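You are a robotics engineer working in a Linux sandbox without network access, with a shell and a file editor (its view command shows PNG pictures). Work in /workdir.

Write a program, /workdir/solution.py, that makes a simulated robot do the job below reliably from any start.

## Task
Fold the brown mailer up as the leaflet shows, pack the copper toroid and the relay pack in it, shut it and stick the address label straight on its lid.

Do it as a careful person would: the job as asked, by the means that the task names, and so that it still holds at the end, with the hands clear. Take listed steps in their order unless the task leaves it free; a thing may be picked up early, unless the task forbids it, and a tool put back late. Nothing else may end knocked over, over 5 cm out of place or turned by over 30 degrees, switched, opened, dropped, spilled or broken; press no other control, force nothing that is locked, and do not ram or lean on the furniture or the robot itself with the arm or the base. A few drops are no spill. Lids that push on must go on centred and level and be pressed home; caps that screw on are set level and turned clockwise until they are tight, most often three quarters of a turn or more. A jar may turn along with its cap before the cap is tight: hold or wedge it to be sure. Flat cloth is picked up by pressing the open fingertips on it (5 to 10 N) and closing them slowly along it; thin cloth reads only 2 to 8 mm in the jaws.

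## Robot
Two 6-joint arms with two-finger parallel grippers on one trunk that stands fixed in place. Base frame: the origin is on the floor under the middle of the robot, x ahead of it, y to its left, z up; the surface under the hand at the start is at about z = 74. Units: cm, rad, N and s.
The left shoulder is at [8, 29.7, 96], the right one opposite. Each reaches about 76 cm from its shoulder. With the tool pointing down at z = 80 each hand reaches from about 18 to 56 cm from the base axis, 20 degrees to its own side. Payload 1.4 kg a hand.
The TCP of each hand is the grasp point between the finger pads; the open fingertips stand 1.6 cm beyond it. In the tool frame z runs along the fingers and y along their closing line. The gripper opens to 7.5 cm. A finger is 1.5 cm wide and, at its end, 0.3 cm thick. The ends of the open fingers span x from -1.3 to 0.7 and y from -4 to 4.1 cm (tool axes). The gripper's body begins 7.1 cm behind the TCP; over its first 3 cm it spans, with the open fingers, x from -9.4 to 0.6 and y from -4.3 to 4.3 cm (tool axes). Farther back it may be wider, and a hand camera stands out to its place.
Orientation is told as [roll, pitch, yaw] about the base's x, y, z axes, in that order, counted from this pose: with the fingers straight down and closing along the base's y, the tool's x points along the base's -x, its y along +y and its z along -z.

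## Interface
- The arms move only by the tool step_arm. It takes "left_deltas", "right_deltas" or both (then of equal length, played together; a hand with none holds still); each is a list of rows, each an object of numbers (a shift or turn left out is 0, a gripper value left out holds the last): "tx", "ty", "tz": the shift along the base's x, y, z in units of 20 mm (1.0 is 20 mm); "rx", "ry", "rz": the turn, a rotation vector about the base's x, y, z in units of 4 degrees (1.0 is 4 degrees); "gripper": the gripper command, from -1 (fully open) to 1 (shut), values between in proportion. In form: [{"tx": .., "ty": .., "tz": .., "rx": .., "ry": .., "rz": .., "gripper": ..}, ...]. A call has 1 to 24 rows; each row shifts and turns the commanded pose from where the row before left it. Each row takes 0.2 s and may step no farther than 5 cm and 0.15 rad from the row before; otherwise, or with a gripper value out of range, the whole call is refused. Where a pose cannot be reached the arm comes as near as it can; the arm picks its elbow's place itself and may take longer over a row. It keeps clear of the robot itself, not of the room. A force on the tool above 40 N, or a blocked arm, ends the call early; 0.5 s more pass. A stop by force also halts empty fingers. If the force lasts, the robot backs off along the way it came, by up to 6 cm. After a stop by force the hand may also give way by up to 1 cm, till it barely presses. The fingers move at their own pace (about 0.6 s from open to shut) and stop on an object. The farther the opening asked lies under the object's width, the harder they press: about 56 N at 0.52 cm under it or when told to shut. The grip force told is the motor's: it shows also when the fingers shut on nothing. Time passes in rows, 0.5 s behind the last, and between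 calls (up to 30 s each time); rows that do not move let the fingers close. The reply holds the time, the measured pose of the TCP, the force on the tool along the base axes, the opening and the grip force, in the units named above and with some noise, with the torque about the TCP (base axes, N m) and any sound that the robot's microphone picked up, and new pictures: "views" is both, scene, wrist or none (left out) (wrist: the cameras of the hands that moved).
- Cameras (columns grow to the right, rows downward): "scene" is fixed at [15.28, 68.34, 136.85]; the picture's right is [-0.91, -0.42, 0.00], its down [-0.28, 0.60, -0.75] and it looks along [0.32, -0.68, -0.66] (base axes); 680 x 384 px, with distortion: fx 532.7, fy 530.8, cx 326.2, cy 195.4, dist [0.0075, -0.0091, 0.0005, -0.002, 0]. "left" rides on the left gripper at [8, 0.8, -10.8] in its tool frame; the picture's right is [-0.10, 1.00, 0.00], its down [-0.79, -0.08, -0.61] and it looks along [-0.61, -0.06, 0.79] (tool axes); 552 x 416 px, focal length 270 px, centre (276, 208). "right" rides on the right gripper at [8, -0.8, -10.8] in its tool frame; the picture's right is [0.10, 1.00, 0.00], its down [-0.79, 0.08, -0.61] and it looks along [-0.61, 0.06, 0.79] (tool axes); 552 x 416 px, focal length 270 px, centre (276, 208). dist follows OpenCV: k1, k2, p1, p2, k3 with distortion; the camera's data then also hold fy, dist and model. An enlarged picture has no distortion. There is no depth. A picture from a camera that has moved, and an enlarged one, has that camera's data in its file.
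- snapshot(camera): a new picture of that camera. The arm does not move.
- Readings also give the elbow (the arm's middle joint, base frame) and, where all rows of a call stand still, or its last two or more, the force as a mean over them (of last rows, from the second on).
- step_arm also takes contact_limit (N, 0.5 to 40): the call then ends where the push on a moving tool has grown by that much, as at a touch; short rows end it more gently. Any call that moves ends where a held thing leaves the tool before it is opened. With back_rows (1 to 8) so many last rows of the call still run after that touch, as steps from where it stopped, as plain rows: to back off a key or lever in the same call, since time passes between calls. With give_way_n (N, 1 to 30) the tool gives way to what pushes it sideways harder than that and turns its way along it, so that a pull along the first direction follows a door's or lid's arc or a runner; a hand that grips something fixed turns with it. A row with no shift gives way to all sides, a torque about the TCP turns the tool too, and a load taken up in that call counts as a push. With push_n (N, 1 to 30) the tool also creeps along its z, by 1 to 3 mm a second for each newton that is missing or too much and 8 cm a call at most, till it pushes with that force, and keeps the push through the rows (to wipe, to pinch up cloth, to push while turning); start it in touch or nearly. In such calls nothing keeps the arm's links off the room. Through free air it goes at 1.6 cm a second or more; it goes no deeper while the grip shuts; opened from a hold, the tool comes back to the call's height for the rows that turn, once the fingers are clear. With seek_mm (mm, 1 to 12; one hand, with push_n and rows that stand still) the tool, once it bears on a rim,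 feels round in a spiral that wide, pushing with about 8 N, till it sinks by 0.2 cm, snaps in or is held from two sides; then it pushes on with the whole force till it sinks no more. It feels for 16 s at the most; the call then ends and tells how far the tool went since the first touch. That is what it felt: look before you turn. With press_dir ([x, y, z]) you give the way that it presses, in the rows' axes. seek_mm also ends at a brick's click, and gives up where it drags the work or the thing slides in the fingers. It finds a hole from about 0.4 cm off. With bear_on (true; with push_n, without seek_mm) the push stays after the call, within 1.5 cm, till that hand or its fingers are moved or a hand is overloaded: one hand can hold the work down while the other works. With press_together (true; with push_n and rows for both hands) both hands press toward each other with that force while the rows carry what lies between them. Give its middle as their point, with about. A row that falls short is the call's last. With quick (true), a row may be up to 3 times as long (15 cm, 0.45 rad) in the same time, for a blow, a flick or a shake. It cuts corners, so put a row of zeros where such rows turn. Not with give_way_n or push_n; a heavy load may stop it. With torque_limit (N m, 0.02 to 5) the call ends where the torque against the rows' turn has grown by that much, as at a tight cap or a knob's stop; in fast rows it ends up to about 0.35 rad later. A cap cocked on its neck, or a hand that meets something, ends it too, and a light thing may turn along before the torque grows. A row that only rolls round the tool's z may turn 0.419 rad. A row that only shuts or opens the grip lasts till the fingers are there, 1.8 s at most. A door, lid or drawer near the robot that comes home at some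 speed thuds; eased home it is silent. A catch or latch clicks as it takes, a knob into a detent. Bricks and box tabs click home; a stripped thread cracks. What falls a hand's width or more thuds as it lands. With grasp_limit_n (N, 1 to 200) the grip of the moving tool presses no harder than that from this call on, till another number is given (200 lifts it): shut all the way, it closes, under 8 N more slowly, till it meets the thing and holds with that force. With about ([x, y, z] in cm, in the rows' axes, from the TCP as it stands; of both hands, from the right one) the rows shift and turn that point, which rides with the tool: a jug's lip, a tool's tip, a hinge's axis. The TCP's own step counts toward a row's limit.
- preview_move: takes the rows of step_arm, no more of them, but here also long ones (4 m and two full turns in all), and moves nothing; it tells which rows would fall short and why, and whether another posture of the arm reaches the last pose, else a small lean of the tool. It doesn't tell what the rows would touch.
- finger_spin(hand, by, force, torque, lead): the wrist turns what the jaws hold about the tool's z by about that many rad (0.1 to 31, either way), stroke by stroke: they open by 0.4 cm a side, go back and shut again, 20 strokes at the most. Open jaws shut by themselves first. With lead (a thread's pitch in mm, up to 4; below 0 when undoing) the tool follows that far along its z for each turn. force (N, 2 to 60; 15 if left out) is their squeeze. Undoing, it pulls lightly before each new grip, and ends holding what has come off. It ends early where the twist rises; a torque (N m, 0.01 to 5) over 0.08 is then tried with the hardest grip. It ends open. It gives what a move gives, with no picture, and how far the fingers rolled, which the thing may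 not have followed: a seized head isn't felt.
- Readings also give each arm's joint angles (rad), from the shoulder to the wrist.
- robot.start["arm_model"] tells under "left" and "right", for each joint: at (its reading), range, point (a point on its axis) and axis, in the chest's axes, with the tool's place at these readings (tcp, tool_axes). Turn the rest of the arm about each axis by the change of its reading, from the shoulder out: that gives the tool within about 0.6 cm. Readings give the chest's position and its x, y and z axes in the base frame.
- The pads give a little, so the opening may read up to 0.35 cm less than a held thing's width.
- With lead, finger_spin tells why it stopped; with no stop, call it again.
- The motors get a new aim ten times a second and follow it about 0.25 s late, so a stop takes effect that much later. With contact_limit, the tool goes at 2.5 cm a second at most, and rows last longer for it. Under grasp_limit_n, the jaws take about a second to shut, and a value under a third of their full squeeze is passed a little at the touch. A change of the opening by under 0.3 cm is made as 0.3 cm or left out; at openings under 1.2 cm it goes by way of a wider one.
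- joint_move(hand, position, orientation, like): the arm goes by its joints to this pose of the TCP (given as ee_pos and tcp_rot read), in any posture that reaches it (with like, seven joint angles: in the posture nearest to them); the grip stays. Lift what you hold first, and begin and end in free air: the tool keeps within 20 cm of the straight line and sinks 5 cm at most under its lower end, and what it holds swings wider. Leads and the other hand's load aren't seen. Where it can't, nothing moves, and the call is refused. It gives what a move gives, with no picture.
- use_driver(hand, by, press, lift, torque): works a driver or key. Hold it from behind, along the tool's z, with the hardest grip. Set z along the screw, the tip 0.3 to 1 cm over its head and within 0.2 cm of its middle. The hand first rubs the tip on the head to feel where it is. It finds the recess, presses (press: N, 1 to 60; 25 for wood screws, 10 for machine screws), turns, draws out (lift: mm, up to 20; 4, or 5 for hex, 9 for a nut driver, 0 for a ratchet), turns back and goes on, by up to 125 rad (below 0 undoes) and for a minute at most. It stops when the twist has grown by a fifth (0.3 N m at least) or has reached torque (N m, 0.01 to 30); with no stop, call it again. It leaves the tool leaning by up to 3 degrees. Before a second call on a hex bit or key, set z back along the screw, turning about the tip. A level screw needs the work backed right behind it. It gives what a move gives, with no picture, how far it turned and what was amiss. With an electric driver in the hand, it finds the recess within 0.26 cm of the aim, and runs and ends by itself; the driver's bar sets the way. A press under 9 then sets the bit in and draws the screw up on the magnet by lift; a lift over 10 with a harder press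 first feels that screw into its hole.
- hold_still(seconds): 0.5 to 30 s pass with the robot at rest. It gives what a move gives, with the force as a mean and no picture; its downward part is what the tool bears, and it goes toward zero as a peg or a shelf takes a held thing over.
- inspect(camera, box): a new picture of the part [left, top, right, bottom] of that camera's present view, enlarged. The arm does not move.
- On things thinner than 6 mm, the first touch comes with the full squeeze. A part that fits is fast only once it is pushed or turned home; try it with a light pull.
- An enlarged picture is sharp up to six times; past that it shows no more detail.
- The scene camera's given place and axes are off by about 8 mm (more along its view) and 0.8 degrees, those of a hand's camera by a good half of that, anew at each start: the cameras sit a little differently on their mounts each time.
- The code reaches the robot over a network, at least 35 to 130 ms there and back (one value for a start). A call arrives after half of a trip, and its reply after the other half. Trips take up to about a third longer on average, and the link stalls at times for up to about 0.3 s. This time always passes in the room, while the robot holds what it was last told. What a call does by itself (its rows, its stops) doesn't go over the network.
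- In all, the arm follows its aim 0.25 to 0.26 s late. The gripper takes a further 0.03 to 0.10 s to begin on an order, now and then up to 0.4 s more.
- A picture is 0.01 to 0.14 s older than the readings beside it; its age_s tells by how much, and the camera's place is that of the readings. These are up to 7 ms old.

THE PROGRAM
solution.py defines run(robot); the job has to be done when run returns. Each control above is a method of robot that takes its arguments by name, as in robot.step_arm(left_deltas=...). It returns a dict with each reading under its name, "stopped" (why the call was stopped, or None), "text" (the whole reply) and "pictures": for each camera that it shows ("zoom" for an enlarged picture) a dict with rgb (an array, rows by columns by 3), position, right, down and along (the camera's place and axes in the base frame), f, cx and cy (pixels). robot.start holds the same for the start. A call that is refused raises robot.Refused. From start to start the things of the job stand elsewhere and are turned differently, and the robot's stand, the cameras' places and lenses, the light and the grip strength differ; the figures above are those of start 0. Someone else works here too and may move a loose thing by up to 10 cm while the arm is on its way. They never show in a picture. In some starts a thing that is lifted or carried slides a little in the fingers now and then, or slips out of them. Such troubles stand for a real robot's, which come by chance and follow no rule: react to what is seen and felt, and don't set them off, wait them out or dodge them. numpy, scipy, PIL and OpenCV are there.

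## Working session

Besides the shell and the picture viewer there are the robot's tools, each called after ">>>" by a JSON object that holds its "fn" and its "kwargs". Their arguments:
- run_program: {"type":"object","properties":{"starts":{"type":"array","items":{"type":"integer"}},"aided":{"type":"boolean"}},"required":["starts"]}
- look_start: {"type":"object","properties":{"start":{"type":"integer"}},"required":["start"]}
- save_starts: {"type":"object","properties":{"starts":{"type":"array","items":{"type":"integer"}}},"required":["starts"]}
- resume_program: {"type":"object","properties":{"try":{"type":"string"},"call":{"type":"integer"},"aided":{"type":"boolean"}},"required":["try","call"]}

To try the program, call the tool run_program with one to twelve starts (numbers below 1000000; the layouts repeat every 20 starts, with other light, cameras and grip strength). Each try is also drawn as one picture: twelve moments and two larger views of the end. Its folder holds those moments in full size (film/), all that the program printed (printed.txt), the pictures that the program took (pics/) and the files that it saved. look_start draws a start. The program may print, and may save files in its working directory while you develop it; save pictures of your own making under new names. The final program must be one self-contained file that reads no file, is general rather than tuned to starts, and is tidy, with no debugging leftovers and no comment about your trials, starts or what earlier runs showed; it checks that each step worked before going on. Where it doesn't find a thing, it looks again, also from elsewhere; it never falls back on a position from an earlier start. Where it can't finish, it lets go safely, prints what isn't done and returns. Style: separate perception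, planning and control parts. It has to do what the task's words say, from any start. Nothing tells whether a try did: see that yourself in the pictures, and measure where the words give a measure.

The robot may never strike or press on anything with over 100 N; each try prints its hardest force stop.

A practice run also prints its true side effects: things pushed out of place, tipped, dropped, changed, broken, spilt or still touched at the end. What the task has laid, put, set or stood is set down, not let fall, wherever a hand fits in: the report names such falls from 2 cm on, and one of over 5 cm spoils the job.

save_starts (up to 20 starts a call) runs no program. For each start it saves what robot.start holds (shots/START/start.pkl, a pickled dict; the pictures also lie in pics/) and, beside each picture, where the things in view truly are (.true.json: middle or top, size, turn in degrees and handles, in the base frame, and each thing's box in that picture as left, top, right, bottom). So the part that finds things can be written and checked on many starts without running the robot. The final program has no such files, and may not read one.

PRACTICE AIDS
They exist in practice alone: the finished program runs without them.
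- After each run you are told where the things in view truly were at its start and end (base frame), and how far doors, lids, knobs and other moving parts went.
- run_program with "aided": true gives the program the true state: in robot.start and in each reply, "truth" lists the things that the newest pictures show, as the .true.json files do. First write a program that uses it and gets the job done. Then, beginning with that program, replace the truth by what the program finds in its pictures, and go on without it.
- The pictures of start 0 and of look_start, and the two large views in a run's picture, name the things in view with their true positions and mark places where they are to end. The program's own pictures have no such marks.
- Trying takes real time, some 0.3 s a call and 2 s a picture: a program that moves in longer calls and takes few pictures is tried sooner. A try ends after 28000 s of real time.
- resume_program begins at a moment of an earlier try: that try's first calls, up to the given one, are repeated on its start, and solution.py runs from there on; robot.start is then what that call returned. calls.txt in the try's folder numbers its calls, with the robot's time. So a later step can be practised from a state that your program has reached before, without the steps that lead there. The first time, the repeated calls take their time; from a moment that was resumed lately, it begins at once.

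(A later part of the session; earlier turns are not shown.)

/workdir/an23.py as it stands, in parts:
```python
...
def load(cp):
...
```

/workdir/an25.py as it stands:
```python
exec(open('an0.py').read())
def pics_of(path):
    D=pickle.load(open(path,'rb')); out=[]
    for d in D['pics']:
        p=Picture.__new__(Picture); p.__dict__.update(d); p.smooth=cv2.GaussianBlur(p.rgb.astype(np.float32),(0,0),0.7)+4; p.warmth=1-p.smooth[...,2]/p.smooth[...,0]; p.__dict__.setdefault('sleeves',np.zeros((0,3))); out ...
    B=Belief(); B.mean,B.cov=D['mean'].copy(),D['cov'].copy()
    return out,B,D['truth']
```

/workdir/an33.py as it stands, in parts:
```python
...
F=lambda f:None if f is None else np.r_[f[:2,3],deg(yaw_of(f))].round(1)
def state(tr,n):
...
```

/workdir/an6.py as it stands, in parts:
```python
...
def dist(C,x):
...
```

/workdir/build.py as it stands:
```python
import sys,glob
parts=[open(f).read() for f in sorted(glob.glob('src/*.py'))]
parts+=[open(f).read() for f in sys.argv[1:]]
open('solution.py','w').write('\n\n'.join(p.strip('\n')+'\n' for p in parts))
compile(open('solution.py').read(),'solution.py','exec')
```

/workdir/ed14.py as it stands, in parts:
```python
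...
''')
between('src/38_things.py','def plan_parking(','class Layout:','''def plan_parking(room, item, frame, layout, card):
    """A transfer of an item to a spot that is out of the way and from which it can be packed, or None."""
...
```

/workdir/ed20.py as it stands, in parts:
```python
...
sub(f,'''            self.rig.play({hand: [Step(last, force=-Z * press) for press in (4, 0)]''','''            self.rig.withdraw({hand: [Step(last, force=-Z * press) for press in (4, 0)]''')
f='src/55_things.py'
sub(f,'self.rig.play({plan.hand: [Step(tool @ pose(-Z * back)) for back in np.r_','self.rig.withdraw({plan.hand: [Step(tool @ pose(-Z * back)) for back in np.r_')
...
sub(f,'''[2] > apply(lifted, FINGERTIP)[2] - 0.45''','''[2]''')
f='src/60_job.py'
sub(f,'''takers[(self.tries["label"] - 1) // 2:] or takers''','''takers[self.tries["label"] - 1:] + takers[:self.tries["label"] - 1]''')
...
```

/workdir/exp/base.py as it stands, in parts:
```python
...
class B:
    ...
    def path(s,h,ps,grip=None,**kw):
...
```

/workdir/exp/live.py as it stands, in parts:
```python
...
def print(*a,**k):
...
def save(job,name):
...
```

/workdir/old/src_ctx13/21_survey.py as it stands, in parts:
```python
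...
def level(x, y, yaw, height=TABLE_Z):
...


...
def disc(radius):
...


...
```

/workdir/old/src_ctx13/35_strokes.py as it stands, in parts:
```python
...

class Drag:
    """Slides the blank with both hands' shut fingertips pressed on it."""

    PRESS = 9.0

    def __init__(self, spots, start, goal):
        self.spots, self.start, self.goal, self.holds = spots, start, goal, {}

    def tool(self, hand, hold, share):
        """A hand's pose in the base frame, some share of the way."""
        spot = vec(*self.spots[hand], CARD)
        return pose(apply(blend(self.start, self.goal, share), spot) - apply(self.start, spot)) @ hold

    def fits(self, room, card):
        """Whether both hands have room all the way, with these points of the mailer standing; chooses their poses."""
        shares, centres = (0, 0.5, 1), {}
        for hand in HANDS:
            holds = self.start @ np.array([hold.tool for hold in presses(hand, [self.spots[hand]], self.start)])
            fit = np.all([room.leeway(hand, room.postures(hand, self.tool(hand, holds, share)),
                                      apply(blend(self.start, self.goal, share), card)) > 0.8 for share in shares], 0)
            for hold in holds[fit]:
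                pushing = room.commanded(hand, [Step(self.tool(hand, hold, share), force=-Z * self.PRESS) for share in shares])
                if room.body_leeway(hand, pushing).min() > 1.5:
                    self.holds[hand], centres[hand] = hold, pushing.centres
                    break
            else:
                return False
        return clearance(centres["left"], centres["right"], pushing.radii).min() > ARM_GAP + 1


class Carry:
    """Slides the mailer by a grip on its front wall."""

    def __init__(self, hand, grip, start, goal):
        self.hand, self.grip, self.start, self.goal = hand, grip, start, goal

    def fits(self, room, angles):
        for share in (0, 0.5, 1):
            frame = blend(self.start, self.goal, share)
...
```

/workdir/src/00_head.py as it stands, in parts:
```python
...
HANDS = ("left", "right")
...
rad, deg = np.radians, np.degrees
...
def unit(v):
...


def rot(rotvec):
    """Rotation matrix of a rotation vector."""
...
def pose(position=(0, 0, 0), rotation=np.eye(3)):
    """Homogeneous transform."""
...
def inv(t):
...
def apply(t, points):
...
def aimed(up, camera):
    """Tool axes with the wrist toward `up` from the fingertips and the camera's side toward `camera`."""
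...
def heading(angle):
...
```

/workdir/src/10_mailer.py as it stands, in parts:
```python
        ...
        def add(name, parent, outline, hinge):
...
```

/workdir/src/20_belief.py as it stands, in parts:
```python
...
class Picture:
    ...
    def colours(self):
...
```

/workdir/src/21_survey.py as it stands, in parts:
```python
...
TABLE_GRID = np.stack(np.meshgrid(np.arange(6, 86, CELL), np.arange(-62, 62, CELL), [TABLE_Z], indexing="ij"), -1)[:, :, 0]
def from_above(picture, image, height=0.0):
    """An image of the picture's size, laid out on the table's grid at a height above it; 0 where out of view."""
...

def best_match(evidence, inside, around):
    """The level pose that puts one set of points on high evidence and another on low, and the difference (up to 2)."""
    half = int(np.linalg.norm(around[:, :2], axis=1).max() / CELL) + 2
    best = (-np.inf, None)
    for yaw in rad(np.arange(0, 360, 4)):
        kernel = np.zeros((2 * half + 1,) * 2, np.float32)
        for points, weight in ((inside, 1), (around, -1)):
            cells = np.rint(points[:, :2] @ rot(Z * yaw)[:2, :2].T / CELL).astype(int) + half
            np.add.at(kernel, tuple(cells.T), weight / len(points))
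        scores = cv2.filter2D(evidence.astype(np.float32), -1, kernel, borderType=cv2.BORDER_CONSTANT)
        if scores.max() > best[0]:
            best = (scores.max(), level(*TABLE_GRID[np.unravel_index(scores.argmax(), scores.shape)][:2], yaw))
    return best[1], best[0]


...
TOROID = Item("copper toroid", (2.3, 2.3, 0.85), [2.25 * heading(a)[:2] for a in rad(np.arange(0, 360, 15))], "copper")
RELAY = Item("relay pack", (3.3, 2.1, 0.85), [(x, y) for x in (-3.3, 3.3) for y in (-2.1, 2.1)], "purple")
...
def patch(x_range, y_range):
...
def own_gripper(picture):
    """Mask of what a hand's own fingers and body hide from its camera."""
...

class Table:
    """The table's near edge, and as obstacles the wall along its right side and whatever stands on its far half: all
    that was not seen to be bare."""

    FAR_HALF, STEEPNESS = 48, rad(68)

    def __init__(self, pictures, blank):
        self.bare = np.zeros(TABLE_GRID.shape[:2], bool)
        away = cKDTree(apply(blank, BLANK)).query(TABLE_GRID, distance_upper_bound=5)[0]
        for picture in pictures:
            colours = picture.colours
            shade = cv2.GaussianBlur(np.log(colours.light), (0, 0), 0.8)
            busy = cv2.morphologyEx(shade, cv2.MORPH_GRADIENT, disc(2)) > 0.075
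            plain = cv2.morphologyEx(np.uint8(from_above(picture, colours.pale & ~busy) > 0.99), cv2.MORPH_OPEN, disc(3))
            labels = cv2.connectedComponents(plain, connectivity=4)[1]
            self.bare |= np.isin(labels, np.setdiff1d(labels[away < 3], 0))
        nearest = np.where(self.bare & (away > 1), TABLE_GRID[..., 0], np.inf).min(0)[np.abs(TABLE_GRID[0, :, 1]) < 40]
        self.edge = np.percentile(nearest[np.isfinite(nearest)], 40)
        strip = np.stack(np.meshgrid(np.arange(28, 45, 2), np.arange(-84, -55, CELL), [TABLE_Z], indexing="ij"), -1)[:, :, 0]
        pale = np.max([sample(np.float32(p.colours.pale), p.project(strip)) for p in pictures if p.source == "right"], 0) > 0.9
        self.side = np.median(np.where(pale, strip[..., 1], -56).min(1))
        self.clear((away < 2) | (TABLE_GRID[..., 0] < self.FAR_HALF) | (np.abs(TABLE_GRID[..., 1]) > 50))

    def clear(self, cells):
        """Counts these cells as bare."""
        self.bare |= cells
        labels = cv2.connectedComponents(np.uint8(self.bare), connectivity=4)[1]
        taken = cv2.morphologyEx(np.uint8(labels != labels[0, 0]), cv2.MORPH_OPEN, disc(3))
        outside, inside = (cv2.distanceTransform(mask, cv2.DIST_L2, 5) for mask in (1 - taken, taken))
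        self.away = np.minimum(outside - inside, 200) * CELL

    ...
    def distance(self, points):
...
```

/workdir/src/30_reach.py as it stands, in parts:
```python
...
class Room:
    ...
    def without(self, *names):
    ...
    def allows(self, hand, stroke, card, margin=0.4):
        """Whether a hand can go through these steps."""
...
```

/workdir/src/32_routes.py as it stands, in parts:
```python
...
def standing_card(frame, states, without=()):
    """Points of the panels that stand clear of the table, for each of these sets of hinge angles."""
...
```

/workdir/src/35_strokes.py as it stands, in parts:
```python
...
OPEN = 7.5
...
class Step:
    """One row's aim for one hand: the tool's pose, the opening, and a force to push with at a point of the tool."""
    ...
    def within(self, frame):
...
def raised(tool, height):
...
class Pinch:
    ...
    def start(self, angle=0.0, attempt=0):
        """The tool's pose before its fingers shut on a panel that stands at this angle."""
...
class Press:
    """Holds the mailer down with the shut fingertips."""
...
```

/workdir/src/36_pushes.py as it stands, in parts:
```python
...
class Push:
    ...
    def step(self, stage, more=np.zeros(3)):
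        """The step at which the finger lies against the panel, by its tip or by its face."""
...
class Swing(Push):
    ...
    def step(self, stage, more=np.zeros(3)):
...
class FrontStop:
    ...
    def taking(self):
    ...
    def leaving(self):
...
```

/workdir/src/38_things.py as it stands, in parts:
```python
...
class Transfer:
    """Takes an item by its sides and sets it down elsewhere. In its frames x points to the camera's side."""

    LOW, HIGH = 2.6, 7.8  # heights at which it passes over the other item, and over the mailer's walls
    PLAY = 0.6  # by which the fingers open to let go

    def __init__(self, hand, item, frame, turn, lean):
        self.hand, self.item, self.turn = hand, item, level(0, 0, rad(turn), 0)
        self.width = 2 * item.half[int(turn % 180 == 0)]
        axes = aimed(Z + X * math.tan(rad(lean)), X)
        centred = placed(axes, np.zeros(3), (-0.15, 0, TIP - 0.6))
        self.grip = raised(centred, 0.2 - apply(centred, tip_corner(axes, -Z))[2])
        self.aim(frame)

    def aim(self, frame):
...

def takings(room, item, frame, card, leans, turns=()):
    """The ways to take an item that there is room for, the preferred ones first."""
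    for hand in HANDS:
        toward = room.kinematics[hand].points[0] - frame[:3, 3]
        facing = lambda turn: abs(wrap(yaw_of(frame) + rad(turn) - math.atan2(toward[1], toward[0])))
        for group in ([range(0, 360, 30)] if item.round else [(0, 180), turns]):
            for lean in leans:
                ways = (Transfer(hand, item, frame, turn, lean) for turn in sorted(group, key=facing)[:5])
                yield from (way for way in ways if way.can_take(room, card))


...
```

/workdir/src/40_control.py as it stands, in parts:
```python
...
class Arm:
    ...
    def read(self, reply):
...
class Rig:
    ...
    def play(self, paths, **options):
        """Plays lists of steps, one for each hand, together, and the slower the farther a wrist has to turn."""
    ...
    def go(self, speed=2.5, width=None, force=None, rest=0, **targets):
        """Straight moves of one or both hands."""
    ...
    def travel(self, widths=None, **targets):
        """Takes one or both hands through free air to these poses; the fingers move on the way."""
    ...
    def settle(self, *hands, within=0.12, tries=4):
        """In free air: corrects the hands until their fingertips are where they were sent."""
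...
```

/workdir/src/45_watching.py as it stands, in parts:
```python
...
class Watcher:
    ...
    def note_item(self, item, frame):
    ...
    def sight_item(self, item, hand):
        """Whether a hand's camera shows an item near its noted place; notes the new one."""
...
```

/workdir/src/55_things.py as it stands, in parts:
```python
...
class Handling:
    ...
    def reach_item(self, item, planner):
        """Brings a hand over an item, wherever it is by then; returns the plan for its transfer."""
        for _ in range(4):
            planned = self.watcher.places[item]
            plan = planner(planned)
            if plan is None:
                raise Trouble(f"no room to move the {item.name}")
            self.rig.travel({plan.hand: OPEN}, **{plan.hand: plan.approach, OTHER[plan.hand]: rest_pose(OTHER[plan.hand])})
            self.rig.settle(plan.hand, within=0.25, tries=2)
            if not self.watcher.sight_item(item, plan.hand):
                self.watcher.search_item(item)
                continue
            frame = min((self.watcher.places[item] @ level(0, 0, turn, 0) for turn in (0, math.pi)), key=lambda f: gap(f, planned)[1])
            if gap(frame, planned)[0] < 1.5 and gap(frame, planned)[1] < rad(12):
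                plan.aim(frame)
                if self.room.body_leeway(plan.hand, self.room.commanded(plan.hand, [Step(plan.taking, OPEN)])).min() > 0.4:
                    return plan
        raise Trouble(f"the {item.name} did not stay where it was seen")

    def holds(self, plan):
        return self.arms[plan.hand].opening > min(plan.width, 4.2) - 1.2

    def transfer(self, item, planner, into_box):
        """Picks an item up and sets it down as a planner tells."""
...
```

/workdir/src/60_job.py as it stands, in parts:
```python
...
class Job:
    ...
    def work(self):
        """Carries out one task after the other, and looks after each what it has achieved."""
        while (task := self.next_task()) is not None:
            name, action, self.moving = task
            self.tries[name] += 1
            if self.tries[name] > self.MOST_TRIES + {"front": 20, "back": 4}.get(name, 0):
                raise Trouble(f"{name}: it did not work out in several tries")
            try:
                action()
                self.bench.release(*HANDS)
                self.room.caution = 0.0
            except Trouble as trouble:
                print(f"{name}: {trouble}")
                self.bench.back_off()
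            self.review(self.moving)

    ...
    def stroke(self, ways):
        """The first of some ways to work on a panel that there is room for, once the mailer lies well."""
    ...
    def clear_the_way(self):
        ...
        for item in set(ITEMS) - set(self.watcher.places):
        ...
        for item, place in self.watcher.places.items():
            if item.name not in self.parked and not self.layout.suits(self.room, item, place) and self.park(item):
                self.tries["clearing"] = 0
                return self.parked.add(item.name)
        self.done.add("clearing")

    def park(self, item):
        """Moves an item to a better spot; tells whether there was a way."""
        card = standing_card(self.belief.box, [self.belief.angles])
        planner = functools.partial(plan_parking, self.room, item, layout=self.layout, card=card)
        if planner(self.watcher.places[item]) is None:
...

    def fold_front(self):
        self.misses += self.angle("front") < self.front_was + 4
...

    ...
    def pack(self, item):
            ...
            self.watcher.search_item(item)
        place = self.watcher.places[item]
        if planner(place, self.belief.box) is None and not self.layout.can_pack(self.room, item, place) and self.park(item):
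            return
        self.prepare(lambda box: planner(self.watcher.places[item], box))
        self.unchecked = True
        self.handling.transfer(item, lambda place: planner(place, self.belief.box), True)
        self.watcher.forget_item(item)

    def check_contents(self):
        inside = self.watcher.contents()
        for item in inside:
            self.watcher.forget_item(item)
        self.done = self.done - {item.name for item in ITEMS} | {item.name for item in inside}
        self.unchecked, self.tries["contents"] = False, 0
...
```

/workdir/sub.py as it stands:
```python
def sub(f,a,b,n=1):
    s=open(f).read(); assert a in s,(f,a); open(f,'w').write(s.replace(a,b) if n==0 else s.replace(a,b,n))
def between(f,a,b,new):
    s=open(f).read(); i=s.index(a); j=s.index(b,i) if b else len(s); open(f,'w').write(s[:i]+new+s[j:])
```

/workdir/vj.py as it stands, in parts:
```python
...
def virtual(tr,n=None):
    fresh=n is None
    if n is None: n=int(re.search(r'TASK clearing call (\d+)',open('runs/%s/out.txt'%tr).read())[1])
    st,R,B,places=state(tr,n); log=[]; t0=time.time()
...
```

View /workdir/v/a.jpg

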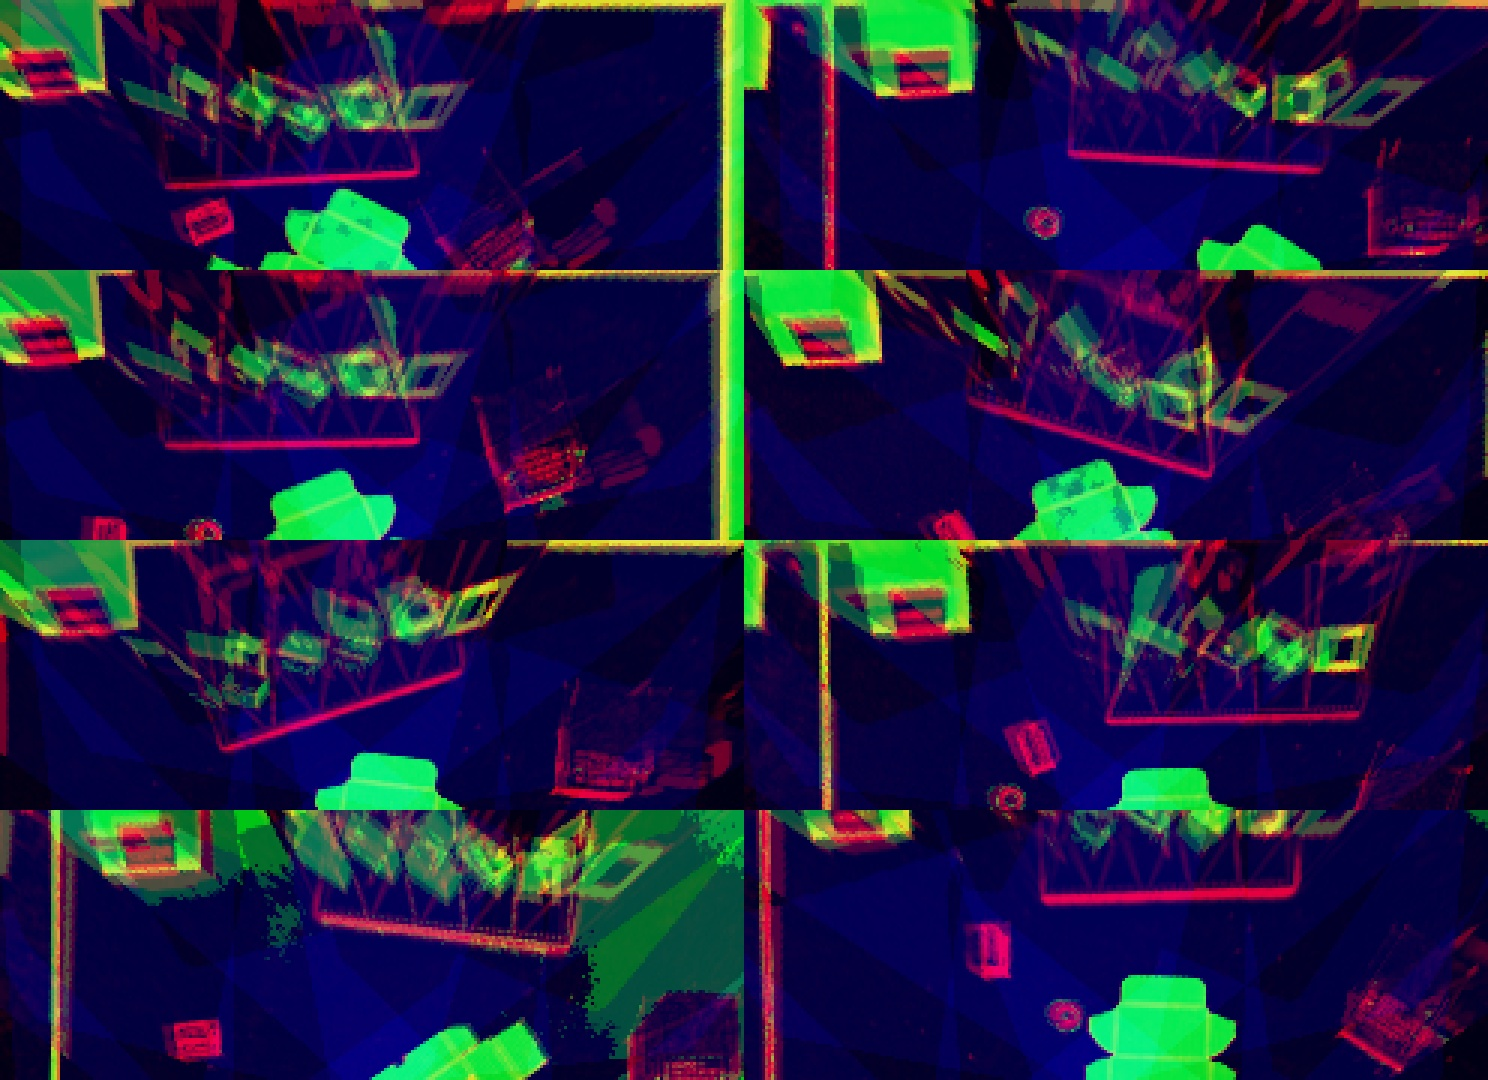

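```bash
cd /workdir; cat > ed21.py <<'E'
from sub import *
f='src/21_survey.py'
sub(f,'def best_match(evidence, inside, around):','def best_match(evidence, inside, around, yaws=range(0, 360, 4)):')
sub(f,'for yaw in rad(np.arange(0, 360, 4)):','for yaw in rad(yaws):')
sub(f,'''class Table:
''','''def leaflet_cells(pictures):
    """The cells of the table's grid behind the dark line along the foot of the leaflet's stand."""
    sums = np.zeros((2, *TABLE_GRID.shape[:2]))
    for picture in pictures:
        line = cv2.morphologyEx(cv2.GaussianBlur(np.log(picture.colours.light), (0, 0), 0.7), cv2.MORPH_BLACKHAT, disc(3))
        clear = cv2.erode(np.uint8(~own_gripper(picture)), disc(4))
        sums += [from_above(picture, image * clear) for image in (cv2.dilate(np.minimum(line / 0.15, 1), disc(1)), 1)]
    evidence = sums[0] / (sums[1] + 0.3) * (TABLE_GRID[..., 0] > 42) * (TABLE_GRID[..., 0] < 82)
    around = np.vstack([patch((-2.5, -1), (-21, 21))] + [patch((-0.5, 1), (y, y + 8)) for y in (-30, 22)])
    foot, score = best_match(evidence, patch((0, 0.6), (-21, 21)), around, range(-40, 41))
    behind, along, _ = np.moveaxis(apply(inv(foot), TABLE_GRID), -1, 0)
    return (score > 0.3) & (np.abs(behind - 10) < 10) & (np.abs(along) < 21.5)


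class Table:
''')
sub(f,'''        self.bare = np.zeros(TABLE_GRID.shape[:2], bool)
''','''        self.bare, self.leaflet = np.zeros(TABLE_GRID.shape[:2], bool), leaflet_cells(pictures)
''')
sub(f,'''        self.bare |= cells
''','''        self.bare = (self.bare | cells) & ~self.leaflet
''')
E
python3 ed21.py; python3 build.py >/dev/null; head -12 an33.py; cat > an97.py <<'E'
__name__='x'
exec(open('an93.py').read())
import re
fs={}
for f in sorted(glob.glob('runs/13[0-9]_*/k*_survey.pkl')): fs[int(re.search(r'start(\d+)',f)[1])]=f
old=best_match; last=[]
def best_match(*a):
    r=old(*a); last[:]=r; return r
rows=[]
for s,f in sorted(fs.items(),key=lambda kv:(kv[0]%20,kv[0])):
    P,B,T=pics_of(f); P=[p for p in P if p.source!='scene'][-6:]
    if len(P)<6: continue
    t0=time.time(); leaflet_cells(P); t=T.get('leaflet'); x=''
    if t: x='(T %s)'%np.r_[apply(level(*t['centre'][:2],rad(t['yaw'])),(0,-9.65,0))[:2],t['yaw']+90].round(1)
    rows.append('L%d %s %.2f%s'%(s%20,F(last[0]).round().astype(int),last[1],x))
print('; '.join(rows),time.time()-t0)
E
python3 an97.py
```

```text
exec(open('an25.py').read())
np.set_printoptions(precision=2,suppress=True,linewidth=200)
F=lambda f:None if f is None else np.r_[f[:2,3],deg(yaw_of(f))].round(1)
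def state(tr,n):
    st=pickle.load(open('runs/%s/cp%03d.pkl'%(tr,n),'rb')); B=Belief(); B.mean,B.cov=st['mean'],st['cov']
    R=Room({h:Kinematics(st['start'],h) for h in HANDS},B); tb=Table.__new__(Table); tb.__dict__.update(st['table']); tb.__dict__.setdefault('side',min(-58,st['label'][1,3]-24)); R.things['table']=tb; R.things['feeder']=feeder_block(st['label'])
    places={i:st['places'][i.name] for i in ITEMS if i.name in st['places']}
    for i,f in places.items(): R.things[i.name]=i.block(f)
    return st,R,B,places
if 0:
  for tr,n in (('119_start25',51),('119_start34',50),('119_start37',42)):
    st,R,B,places=state(tr,n)
L0 [56 14  3] 0.75(T [55.7 13.   3. ]); L0 [56 13  3] 0.79; L0 [54 14  4] 0.73(T [55.7 13.   3. ]); L0 [56 12  3] 0.74; L0 [56 13  3] 0.78(T [55.7 13.   3. ]); L1 [ 65 -12  -8] 0.79; L1 [ 66 -10  -8] 0.79; L1 [ 66 -11  -7] 0.77; L1 [ 66 -12  -7] 0.88; L1 [ 64 -12  -7] 0.74; L2 [62  8  2] 0.83; L2 [62  8  2] 0.80; L3 [71 -9  2] 0.89; L3 [71 -9  2] 0.88; L3 [71 -8  2] 0.89; L3 [71 -8  2] 0.87; L3 [71 -8  2] 0.89; L3 [71 -8  2] 0.86; L4 [56 14  2] 0.79; L4 [56 13  1] 0.78; L4 [56 13  1] 0.73; L4 [56 12  1] 0.69; L4 [56 13  1] 0.80; L5 [68  0 -4] 0.80; L5 [68  0 -4] 0.78; L5 [67  0 -4] 0.68; L5 [67  0 -4] 0.76; L5 [68  0 -4] 0.78; L5 [67  0 -4] 0.75; L6 [ 68  -8 -10] 0.79; L6 [ 68  -8 -10] 0.81; L6 [ 68  -8 -10] 0.85; L6 [ 68  -8 -10] 0.74; L6 [ 68  -8 -11] 0.79; L7 [ 63 -10   0] 0.89; L7 [ 63 -10   0] 0.88; L7 [ 63 -10   1] 0.83; L7 [ 63 -10   0] 0.84; L8 [66 16 -7] 0.81; L9 [57  5 18] 0.73; L9 [57  4 18] 0.80; L10 [ 58 -14  -4] 0.86; L10 [ 58 -13  -4] 0.79; L11 [60  6 -3] 0.80; L11 [60  5 -4] 0.78; L11 [60  6 -4] 0.86; L11 [60  4 -4] 0.81; L12 [ 56 -20   1] 0.74(T [ 55.6 -20.    1. ]); L12 [ 56 -19   1] 0.65(T [ 55.6 -20.    1. ]); L13 [64  6 -1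] 0.82; L13 [64  6 -1] 0.87; L14 [ 68  12 -12] 0.69; L14 [ 68  10 -12] 0.80; L14 [ 68  12 -12] 0.83; L14 [ 68  12 -12] 0.80; L14 [ 68  12 -11] 0.86; L14 [ 67  11 -11] 0.81; L15 [66  9 -4] 0.85; L15 [66  9 -4] 0.85; L15 [66  9 -4] 0.83; L15 [66  8 -4] 0.78; L15 [66 10 -4] 0.85; L16 [ 58 -14  -7] 0.82; L17 [72 -4 -2] 0.88; L17 [73 -4 -2] 0.88; L17 [72 -4 -2] 0.86; L18 [78  8  1] 0.82; L18 [78  8  2] 0.84; L19 [ 58   4 -18] 0.72; L19 [ 58   4 -17] 0.62; L19 [ 58   4 -17] 0.68 0.4372084140777588
```

```bash
cd /workdir; python3 - <<'E'
from sub import *
sub('an33.py',"    places={i:st","""    if 'leaflet' not in tb.__dict__:
        cache='runs/%s/leaf.npy'%tr
        if not os.path.exists(cache):
            P=pics_of(glob.glob('runs/%s/k*_survey.pkl'%tr)[0])[0]; np.save(cache,leaflet_cells([p for p in P if p.source!='scene'][-6:]))
        tb.leaflet=np.load(cache); tb.clear(tb.bare)
    places={i:st""")
sub('an33.py',"np.set_print","import os\nnp.set_print")
import glob,re
best={}
for f in sorted(glob.glob('runs/13[0-9]_*/k*_survey.pkl')):
    tr=f.split('/')[1]
    if 'TASK clearing call' in open('runs/%s/out.txt'%tr).read(): best[int(tr.split('start')[1])%20]=tr
open('all20.txt','w').write(' '.join(best[k] for k in sorted(best))); print(best)
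E
cat > vjall.sh <<'E'
# usage: vjall.sh [tries...]
T="$@"; [ -z "$T" ] && T=$(cat all20.txt)
export OMP_NUM_THREADS=1 OPENBLAS_NUM_THREADS=1
echo $T | tr ' ' '\n' | xargs -P 2 -n 1 python3 vj.py 2>&1 | cut -c1-330
E
time bash vjall.sh
```

```text
{0: '139_start160', 1: '139_start161', 2: '139_start162', 4: '139_start164', 6: '139_start166', 7: '135_start127', 10: '139_start170', 11: '135_start131', 12: '139_start172', 16: '130_start76', 18: '130_start78', 19: '139_start179', 14: '135_start154', 3: '139_start163', 5: '139_start165', 15: '135_start135', 17: '135_start137', 13: '135_start133', 8: '139_start168', 9: '139_start169'}
139_start161 L1 [36. -10. 124.] park cl S[37  -5 -160] S[38  0 -92] pinch fold tiltr132/56/57 l rbe lbe lfe rfe roll roll pack rl pack cl rw lw t shut S[38  6 -76] peelr (37s) DONE 45s
139_start162 L2 [46. 7. 89.] park cl S[39  4 163] S[35  3 -122] pinch fold C[36  3 -92] tiltr132/56/57 l rbe lbe lfe rfe roll C[38  6 -92] roll pack rl pack cl C[38  3 -92] rw lw t shut S[38 -15 -92] peelr DONE 38s
139_start160 L0 [30.  10. -117.] park rl (28s) park cl S[32  12 -127] pinch fold C[28  9 -96] tiltl100/50/57 S[36 18 -96] t C[34 12 -92] l C[36 21 -92] rbe lbe lfe C[36 15 -83] rfe roll C[36 24 -76] C[36 21 -92] roll (20s) pack rl pack cl C[36  3 -92] rw lw t shut peelr DONE 85s
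139_start163 L3 [34. -6. -91.] park cl S[39  0 -92] pinch fold tiltl132/50/57 C[38  0 -96] l rbe lbe lfe rfe roll roll pack rl pack cl rw lw t shut peelr DONE 10s
139_start165 L5 [43.  6. -85.] park rl pinch fold C[38  0 -92] tiltr132/56/57 l rbe lbe lfe rfe roll roll pack rl pack cl rw lw t shut peelr DONE 6s
139_start166 L6 [40. -19. -122.] park rl park cl pinch fold C[38  0 -92] tiltr132/56/57 l rbe lbe lfe rfe roll roll pack rl pack cl rw lw t shut peelr DONE 17s
139_start164 L4 [28.  2. -68.] S[33  0 -127] pinch fold C[30 -3 -92] tiltl132/56/48 S[38 -3 -96] l C[38 -18 -92] rbe lbe C[38 -3 -92] lfe rfe roll roll pack rl pack cl rw lw t shut peelr DONE 35s
139_start168 L8 [39.  0. -114.] park rl pinch fold C[38 -6 -92] tiltl132/50/57 l C[36 -18 -92] rbe lbe C[38 -6 -92] lfe rfe roll roll pack rl pack cl rw lw t shut peelr DONE 12s
135_start127 L7 [38. -14. 34.] park rl park cl S[38  5 -41] pinch fold C[36  6 -92] tiltr132/56/57 l rbe lbe lfe C[38  3 -92] rfe roll roll pack rl pack cl rw lw t shut peelr DONE 16s
139_start170 L10 [24. -16. -123.] park rl park cl S[32  5 -104] pinch fold C[33  0 -92] tiltr132/56/48 l C[38  0 -92] rbe lbe lfe rfe roll roll pack rl pack cl rw lw t shut S[38 -6 -83] peelr DONE 23s
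139_start169 L9 [26. -1. -98.] park rl park cl S[36 -15 -92] pinch fold C[33 -6 -92] tiltr132/56/57 C[38  6 -96] l rbe lbe lfe C[38  3 -92] rfe roll C[38  6 -92] roll pack rl pack cl C[38  0 -92] rw lw t shut peelr DONE 31s
135_start131 L11 [20. -0. -96.] park rl park cl S[33  3 -92] pinch fold tiltr132/56/48 l C[38  3 -92] rbe lbe lfe rfe roll roll pack rl pack cl rw lw t shut S[44  0 -76] peelr (34s) DONE 45s
139_start172 L12 [23. -9. -88.] park rl park cl S[31 12 -90] S[38 15 -92] pinch fold C[36 12 -83] tiltl132/50/57 (32s) C[38  0 -88] l rbe lbe lfe rfe roll roll pack rl pack cl rw lw t shut peelr DONE 50s
135_start133 L13 [28. -6. -87.] park rl park cl S[38  9 -92] pinch fold tiltr132/56/57 C[38  6 -96] l rbe lbe lfe C[38  3 -92] rfe roll C[38  9 -92] roll pack rl pack cl C[38  3 -92] rw lw t shut peelr DONE 13s
135_start154 L14 [38.  2. -85.] park rl pinch fold tiltl132/56/57 l rbe lbe lfe rfe roll roll pack rl pack cl rw lw t shut peelr DONE 4s
135_start135 L15 [36. -10. -90.] park rl park cl pinch fold tiltl132/56/57 l rbe lbe C[38  0 -92] lfe rfe roll roll pack rl pack cl rw lw t shut S[38  0 -76] peelr (26s) DONE 31s
130_start76 L16 [24. -4. -98.] park rl park cl S[36 15 -93] pinch fold C[33  3 -92] tiltr132/56/48 (24s) l C[38  0 -92] rbe lbe lfe rfe roll roll pack rl pack cl rw lw t shut S[38 -21 -88] peelr DONE 33s
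135_start137 L17 [32.  3. -99.] park rl park cl S[38  6 -92] pinch fold tiltr132/56/57 l rbe lbe lfe rfe roll roll pack rl pack cl rw lw t shut peelr DONE 6s
130_start78 L18 [43.  5. -76.] park cl pinch fold C[38  0 -92] tiltr132/56/57 l rbe lbe lfe rfe roll roll !! relay pack: there is no room for the hands 19s
139_start179 L19 [29. -1. -69.] park rl park cl S[34 21 -80] pinch fold C[32  9 -92] tiltl132/50/48 C[38  6 -88] l rbe lbe lfe rfe roll C[38  9 -92] roll pack rl pack cl C[38  3 -92] rw lw t shut S[38 -12 -67] peelr DONE 50s
real	5m10.825s
user	9m38.390s
sys	0m4.866s
```

```bash
cd /workdir; cat src/30_reach.py | sed -n '/^class Room/,$p'; cat > an98.py <<'E'
exec(open('an33.py').read())
import re
tr='130_start78'; n=int(re.search(r'TASK clearing call (\d+)',open('runs/%s/out.txt'%tr).read())[1])
st,R,B,places=state(tr,n); print({i.name:F(f) for i,f in places.items()})
R=R.without(RELAY.name,TOROID.name); card=np.zeros((0,3))
for name,leans,turns in (('now',(8,20,32,42,52),(90,270)),('skew',(8,20,32,42,52,60),(90,270,25,-25,155,205))):
  print(name)
  for x in (74,71,68,65,60,27,24,21):
    print(x,[sum(next(takings(R,RELAY,level(x,y,rad(a)),None,leans,turns),None) is not None for a in range(0,180,20)) for y in (48,40,30,20,10,4)])
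E
time python3 an98.py
```

```text
class Room:
    """What the arms have to keep clear of."""

    BEAM = Block(pose((0, 0, 81)), (16.6, 43, 5.3))

    def __init__(self, kinematics, belief):
        self.kinematics, self.belief, self.things = kinematics, belief, {}
        self.caution = 0.0  # more distance to keep from the robot itself, after it has refused a move

    def without(self, *names):
        room = copy.copy(self)
        room.things = {name: thing for name, thing in self.things.items() if name not in names}
        return room

    def postures(self, hand, tools, widths=0.0):
        return Postures(self.kinematics[hand], np.asarray(tools), widths)

    def commanded(self, hand, steps):
        """The postures that the motors are sent to for these steps: off by the arm's errors, and farther in a push."""
        arm, tools = self.kinematics[hand], []
        for step, q in zip(steps, self.postures(hand, [step.target for step in steps]).q):
            tool = step.target if step.force is None else arm.chain(q + arm.lead(q, step.force, step.at))[0]
            tools.append(twisted(tool, -self.belief.arm_error(hand, error_basis(arm, q, 0))))
        return self.postures(hand, tools, [step.width or 0 for step in steps])

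    def body_leeway(self, hand, postures):
        """For each posture, how far (cm) it stays from the robot's body and from the joints' limits."""
        centres, radii, own = postures.centres, postures.radii, slice(len(HAND_BALLS))
        column = np.linalg.norm((centres[..., own, :] - self.kinematics[hand].points[0])[..., :2], axis=-1)
        return np.minimum.reduce([(self.BEAM.distance(centres) - radii).min(-1), (column - radii[own] - 8).min(-1),
                                  deg(postures.margin) / 5])

    def leeway(self, hand, postures, card=None):
        """The same, with the table, the things on it and these points of card counted in."""
        centres, radii, body = postures.centres, postures.radii, slice(FINGER_BALLS, None)
        gaps = [self.body_leeway(hand, postures), (centres[..., body, 2] - radii[body] - TABLE_Z).min(-1)]
        gaps += [(block.distance(centres) - radii).min(-1) for block in self.things.values()]
        if card is not None and len(card):
            gaps.append((cKDTree(card).query(centres, distance_upper_bound=9)[0] - radii).min(-1))
        return np.minimum.reduce(gaps)

    def allows(self, hand, stroke, card, margin=0.4):
        """Whether a hand can go through these steps."""
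        postures = self.postures(hand, [step.target for step in stroke], [step.width or 0 for step in stroke])
        return (self.leeway(hand, postures, card).min() > margin
                and self.body_leeway(hand, self.commanded(hand, stroke)).min() > 0.6 + self.caution)
{'relay pack': array([69.3, 26.7, 41.6]), 'copper toroid': array([65.9, 43. ,  0. ])}
now
74 [0, 0, 0, 0, 0, 0]
71 [0, 0, 0, 0, 0, 0]
68 [0, 5, 7, 5, 0, 0]
65 [7, 9, 9, 9, 7, 0]
60 [9, 9, 9, 9, 9, 9]
27 [9, 9, 9, 9, 9, 9]
24 [9, 9, 7, 8, 9, 9]
21 [9, 0, 0, 0, 0, 0]
skew
74 [0, 0, 0, 0, 0, 0]
71 [0, 0, 0, 0, 0, 0]
68 [0, 9, 9, 9, 0, 0]
65 [9, 9, 9, 9, 9, 0]
60 [9, 9, 9, 9, 9, 9]
27 [9, 9, 9, 9, 9, 9]
24 [9, 9, 9, 9, 9, 9]
21 [9, 0, 0, 0, 0, 0]
real	0m20.017s
user	0m20.110s
sys	0m0.064s
```

```bash
cd /workdir; sed -n 1,112p src/35_strokes.py; grep -n "relay\|clearing" runs/139_start170/out.txt | head -20;  grep -n "relay\|clearing" runs/139_start168/out.txt | head -20
```

```text
# ---------------------------------------------------------------- planning: strokes, in the mailer's frame

OPEN = 7.5
CREASE_MOMENT = 0.7  # N cm, for each cm of crease
PRESS = 20.0  # N: with which a hand holds the blank down
FACE_SLOPE = rad(8)  # of the fingers' outer faces


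class Step:
    """One row's aim for one hand: the tool's pose, the opening, and a force to push with at a point of the tool."""

    def __init__(self, target, width=None, force=None, at=(0, 0, TIP)):
        self.target, self.width, self.force, self.at = target, width, force, at

    def within(self, frame):
        return Step(frame @ self.target, self.width, None if self.force is None else frame[:3, :3] @ self.force, self.at)


def raised(tool, height):
    return pose(height * Z) @ tool


class Edge:
    """A spot on the outer edge of a panel that lies on the table, and the arc on which it rises."""

    def __init__(self, name, spot):
        _, point, self.axis, _ = PANELS[name]
        self.name, self.out = name, np.cross(Z, self.axis)
        self.moment = CREASE_MOMENT * np.ptp(PANELS[name][3] @ self.axis)
        self.length = (vec(*spot, 0) - point) @ self.out
        self.hinge = vec(*spot, CARD / 2) - self.length * self.out

    def direction(self, angle):
        return self.out * math.cos(angle) + Z * math.sin(angle)


class Pinch:
    """Raises a flat panel with one hand: one open finger stands on its parent, the other is shut on its edge,
    and the hand rolls over the standing finger."""

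    FIRST_ROLL, WIDTH = rad(8), 4.5
    # From try to try: degrees by which the standing finger is lower, the gap left at the edge, and the press (N).
    TRIES = ((0, 0.45, 19), (0.6, 0.65, 21), (-0.6, 0.55, 21), (1.2, 0.5, 19), (-1.2, 0.7, 20))
    SQUEEZE = dict(grasp_limit_n=20)

    def __init__(self, edge, hand, side, slant, roll):
        self.edge, self.hand, self.roll = edge, hand, rad(roll)
        upright = aimed(Z + side * math.tan(rad(slant)), side)
        outer, self.middle = np.sign(upright[:, 1] @ edge.out) * Y, vec(0.45 * np.sign(slant), 0, TIP)
        self.catching, self.standing = self.middle + 3.73 * outer, self.middle - 3.8 * outer
        self.axes = rot(-edge.axis * (CARD + 0.03) / OPEN) @ upright
        rolling = self.rolling(self.start(), np.linspace(0, self.roll, 3), 25)
        self.stroke = [Step(raised(self.start(), 2.5), OPEN)] + rolling + [Step(raised(rolling[-1].target, 3), OPEN)]

    def start(self, angle=0.0, attempt=0):
        """The tool's pose before its fingers shut on a panel that stands at this angle."""
        tilt, gap, _ = self.TRIES[attempt % len(self.TRIES)]
        spot = self.edge.hinge * [1, 1, 0] + self.edge.out * (self.edge.length * math.cos(angle) + gap + 0.3 * (angle > 0))
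        level = placed(self.axes, spot, self.catching)
        if angle > 0:
            return turn_about(apply(level, self.standing), self.edge.axis * 0.3 * self.edge.length * math.sin(angle) / OPEN) @ level
        return turn_about(apply(level, self.middle), self.edge.axis * rad(tilt)) @ level

    def rolling(self, start, rolls, press):
        return [Step(turn_about(apply(start, self.standing), self.edge.axis * roll) @ start, self.WIDTH, -Z * press, self.standing)
                for roll in rolls]

    def fits(self, room, frame, angles):
        return (apply(frame @ self.start(), self.catching)[0] > room.things["table"].edge + 0.6
                and room.allows(self.hand, [step.within(frame) for step in self.stroke], standing_card(frame, [angles], family(self.edge.name))))


class Press:
    """Holds the mailer down with the shut fingertips."""

    def __init__(self, axes, point, force=PRESS, width=0.0, touched=()):
        lowest = tip_corner(axes, -Z) * [1, abs(axes[2, 1]) > 0.05, 1]
        self.tool, self.force, self.width, self.touched = placed(axes, point, lowest), -Z * force, width, touched
        self.approach = raised(self.tool, 2)

    def taking(self):
        return [Step(raised(self.tool, 1))] + touch_down(self.tool, -self.force[2])

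    def loosening(self):
        return []

    def leaving(self):
        return [Step(self.tool, force=-Z * press) for press in (5, 0)] + [Step(raised(self.tool, z)) for z in (0.5, 1.5, 3)]


def leaning_axes(side, near, out, back, turn):
    """Tool axes that lean by so many degrees toward two directions, the camera being turned from the second toward the first."""
    return aimed(Z + side * math.tan(rad(out)) + near * math.tan(rad(back)), near * math.cos(rad(turn)) + side * math.sin(rad(turn)))


def presses(hand, points, frame, height=CARD, force=PRESS, touched=()):
    """Ways for one hand to press on one of these points, the more upright ones first."""
    side = frame[:3, :3].T @ Y * -SIDES[hand]
    near = frame[:3, :3].T @ -X
    leans = [(15, 15), (25, 0), (25, 25), (5, 30), (25, -15), (38, 0), (35, 25), (15, 40), (38, -20), (48, 0), (45, 30),
             (54, 0), (54, 25)]
    axes = [leaning_axes(side, near, *lean, turn) for lean in leans for turn in (45, 0, 90)]
    return [Press(a, vec(*point, height), force, 0.0, touched) for point in points for a in axes]


class Grip:
    """Holds the mailer by the faces of a panel."""

    width = 5.0

    def __init__(self, tool, touched, first, force=5, reach_in=5.0):
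        """`first` is the pose in which the panel is taken."""
2:   edge 17.0 side -78.0 label [ 42.5 -47.5 -84. ] [('relay pack', array([24.8,  3.7, 36.4])), ('copper toroid', array([48.1, 11.2,  0. ]))]
16:TASK clearing call 42 t 68 real 79 cpu 11
17:  item relay pack True [23.4  4.  34.5] [24.9, 3.9, 74.8] 35.0
18:clearing: no room to move the relay pack
21:TASK clearing call 53 t 88 real 120 cpu 17
24:clearing: the fingers missed the copper toroid
27:TASK clearing call 70 t 116 real 149 cpu 20
32:TASK clearing call 104 t 170 real 201 cpu 24
185:TASK relay pack call 466 t 944 real 1242 cpu 99
186:relay pack: there is no room for the hands
189:TASK relay pack call 473 t 955 real 1263 cpu 106
190:relay pack: there is no room for the hands
193:TASK relay pack call 480 t 965 real 1280 cpu 113
194:relay pack: there is no room for the hands
197:TASK relay pack call 487 t 974 real 1295 cpu 119
198:relay pack: there is no room for the hands
201:TASK relay pack call 494 t 984 real 1308 cpu 126
202:relay pack: there is no room for the hands
205:TASK relay pack call 501 t 993 real 1323 cpu 132
206:Not done: relay pack: it did not work out in several tries
2:   edge 20.5 side -59.0 label [ 46. -32. -76.] [('relay pack', array([60.2, 42.2, 74.1])), ('copper toroid', array([38.9, 25.5,  0. ]))]
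17:TASK clearing call 50 t 80 real 109 cpu 13
18:  item relay pack True [  67.8   46.5 -106.8] [68.0, 45.9, 74.8] 75.0
19:clearing: no room to move the relay pack
22:TASK clearing call 59 t 101 real 149 cpu 22
166:TASK relay pack call 396 t 837 real 1154 cpu 117
167:relay pack: there is no room for the hands
170:TASK relay pack call 403 t 848 real 1171 cpu 124
171:relay pack: there is no room for the hands
174:TASK relay pack call 410 t 857 real 1185 cpu 130
175:relay pack: there is no room for the hands
178:TASK relay pack call 417 t 866 real 1201 cpu 136
179:relay pack: there is no room for the hands
182:TASK relay pack call 424 t 874 real 1217 cpu 141
183:relay pack: there is no room for the hands
186:TASK relay pack call 431 t 884 real 1232 cpu 147
187:Not done: relay pack: it did not work out in several tries
```

```bash
cd /workdir; cat > ed22.py <<'E'
from sub import *
f='src/38_things.py'
sub(f,'''    PLAY = 0.6  # by which the fingers open to let go
''','''    PLAY = 0.6  # by which the fingers open to let go
    opening = OPEN
''')
sub(f,'''def takings(room,''','''class Drag:
    """Draws an item over the table under the shut fingertips, which trail the wrist."""

    PRESS, opening = 8.0, 0.0

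    def __init__(self, hand, item, frame, shift, lean, turn):
        self.hand, self.item, self.shift = hand, item, shift
        self.axes = aimed(Z + unit(shift) * math.tan(rad(lean)), rot(Z * rad(turn)) @ unit(shift))
        self.aim(frame)

    def aim(self, frame):
        press = Press(self.axes, frame[:3, 3] + unit(self.shift) + 2 * self.item.half * Z, self.PRESS)
        self.taking, self.approach = press.tool, raised(press.tool @ pose(-4 * Z), 3)
        self.stroke = press.taking() + [Step(pose(share * self.shift) @ press.tool, force=press.force + 0.3 * self.PRESS * unit(self.shift))
                                        for share in np.linspace(0, 1, 14)]
        self.stroke += [step.within(pose(self.shift)) for step in press.leaving()]
        self.result = pose(self.shift) @ frame


def plan_drag(room, item, frame, card):
    """A drag of an item that lies too near the robot or too far from it into easy reach, or None."""
    room, card_points = room.without(item.name), cKDTree(card)
    easy = lambda point, more: point[0] > 28 + more and min(math.dist(point[:2], arm.points[0][:2]) for arm in room.kinematics.values()) < 56 - more
    spare = lambda hull: min([card_points.query(hull)[0].min() - 0.5] + [thing.distance(hull).min() for thing in room.things.values()])
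    if easy(frame[:3, 3], 0):
        return None
    hull = apply(frame, item.hull)
    for length, bearing in itertools.product((7, 10, 13, 16, 20, 24), range(0, 360, 15)):
        shift = length * heading(rad(bearing))
        if easy(frame[:3, 3] + shift, 2) and min(spare(hull + share * shift) - share for share in np.linspace(0, 1, 9)) > min(spare(hull), 0.5) - 0.2:
            for hand, lean, turn in itertools.product(HANDS, (12, 30, 42, 52, 60), (0, 90, -90, 180)):
                drag = Drag(hand, item, frame, shift, lean, turn)
                if room.allows(hand, [Step(drag.approach)] + drag.stroke[::2], card):
                    return drag
    return None


def takings(room,''')
f='src/55_things.py'
sub(f,'self.rig.travel({plan.hand: OPEN}, **{plan.hand: plan.approach,','self.rig.travel({plan.hand: plan.opening}, **{plan.hand: plan.approach,')
sub(f,'[Step(plan.taking, OPEN)])).min() > 0.4','[Step(plan.taking, plan.opening)])).min() > 0.4')
sub(f,'returns the plan for its transfer.','returns the plan for moving it.')
sub(f,'''    def holds(self, plan):''','''    def drag(self, item, planner):
        """Draws an item over the table as a planner tells."""
        plan = self.reach_item(item, planner)
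        self.rig.go(speed=1.2, **{plan.hand: raised(plan.taking, 1.5)})
        self.rig.settle(plan.hand, within=0.25, tries=2)
        self.rig.play({plan.hand: plan.stroke})
        self.watcher.note_item(item, plan.result)
        self.rig.go(**{plan.hand: pose(plan.shift) @ plan.approach})
        self.watcher.sight_item(item, plan.hand)

    def holds(self, plan):''')
f='src/60_job.py'
sub(f,'''and self.park(item):
                self.tries["clearing"] = 0
                return self.parked.add(item.name)
''','''and self.park(item):
                return
''')
between(f,'''        planner = functools.partial(plan_parking''','''    def fold_front(self)''','''        place = self.watcher.places[item]
        parking = functools.partial(plan_parking, self.room, item, layout=self.layout, card=card)
        dragging = functools.partial(plan_drag, self.room, item, card=card)
        if parking(place) is not None:
            self.handling.transfer(item, parking, False)
            self.parked.add(item.name)
        elif dragging(place) is not None:
            self.handling.drag(item, dragging)
        else:
            return False
        return True

''')
sub(f,'{"front": 20, "back": 4}','{"front": 20, "back": 4, "clearing": 6}')
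E
python3 ed22.py; python3 build.py >/dev/null; cat > an99.py <<'E'
exec(open('an33.py').read())
import re
for tr,extra in (('130_start78',[(69.3,26.7,41),(74,30,0),(72,44,20),(74,14,70)]),('139_start170',[(23.4,4,34.5),(20,8,0),(21,25,90)]),('139_start168',[(67.8,46.5,73),(62,51,0)])):
  n=int(re.search(r'TASK clearing call (\d+)',open('runs/%s/out.txt'%tr).read())[1])
  st,R,B,places=state(tr,n); card=standing_card(B.box,[B.angles])
  for x,y,a in extra:
    t0=time.time(); d=plan_drag(R,RELAY,level(x,y,rad(a)),card)
    print(tr,x,y,a,None if d is None else (d.hand,F(d.result),deg(np.arccos(-d.axes[2,2])).round(),d.axes[:,0]),'%.1f'%(time.time()-t0))
E
python3 an99.py; bash vjall.sh 130_start78 139_start170:53 139_start168:59; sed -n 21,31p runs/139_start170/out.txt
```

```text
130_start78 69.3 26.7 41 ('left', array([59.6, 29.3, 41. ]), np.float64(30.0), array([ 0.26,  0.97, -0.  ])) 0.0
130_start78 74 30 0 ('left', array([58.5, 34.1,  0. ]), np.float64(42.0), array([ 0.26,  0.97, -0.  ])) 0.0
130_start78 72 44 20 None 0.0
130_start78 74 14 70 ('left', array([58.5, 18.1, 70. ]), np.float64(52.0), array([-0.26, -0.97, -0.  ])) 0.0
139_start170 23.4 4 34.5 ('left', array([30.4,  4. , 34.5]), np.float64(12.0), array([ 0.,  1., -0.])) 0.0
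139_start170 20 8 0 ('left', array([33.,  8.,  0.]), np.float64(12.0), array([ 0.,  1., -0.])) 0.0
139_start170 21 25 90 ('left', array([31., 25., 90.]), np.float64(12.0), array([ 0.,  1., -0.])) 0.0
139_start168 67.8 46.5 73 ('left', array([58.1, 43.9, 73. ]), np.float64(30.0), array([ 0.26, -0.97, -0.  ])) 0.0
139_start168 62 51 0 ('left', array([55., 51.,  0.]), np.float64(30.0), array([-0., -1., -0.])) 0.0
130_start78 L18 [43.  5. -76.] drag rl[60. 29. 42.] park cl pinch fold C[38  0 -92] tiltr132/56/57 l rbe lbe lfe rfe roll roll pack rl pack cl rw lw t shut !! label: there is no room for the hands 7s
139_start170 L10 [24. -16. -123.] drag rl[30. 4. 34.] park rl park cl S[33  0 -92] pinch fold tiltr132/56/48 l C[38  0 -92] rbe lbe lfe rfe roll roll pack rl pack cl rw lw t shut S[38 -6 -83] peelr DONE 13s
139_start168 L8 [39.  0. -114.] drag rl[58.  44. -107.] pinch fold C[38 -6 -92] tiltl132/50/57 l C[36 -18 -92] rbe lbe C[38 -6 -92] lfe rfe roll roll pack rl pack cl rw lw t shut peelr DONE 10s
TASK clearing call 53 t 88 real 120 cpu 17
  item copper toroid True [47.3 11.3  0. ] [48.3, 11.3, 74.8] 145.0
     taken[61] l tip [-35.7   4.4   0.4] w 0.09 f [-7.9, 5.6, 1.7]  
clearing: the fingers missed the copper toroid
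     trouble:  ['clear_the_way', 'park', 'transfer']
  obs[70] box [  24.2  -16.3 -122.9] err [-1.3  0.3 -0.9] 
TASK clearing call 70 t 116 real 149 cpu 20
  item copper toroid True [38.6  7.5  0. ] [39.7, 7.4, 74.8] 145.0
     taken[92] l tip [-27.7  -1.    0.3] w 4.49 f [-5.2, 2.0, 1.7]  
     set down[98] l tip [-49.  -19.    0.6] w 4.49 f [0.0, 0.6, 7.5]  
  obs[104] box [  24.2  -16.2 -122.9] err [-1.3  0.4 -0.9] 
```

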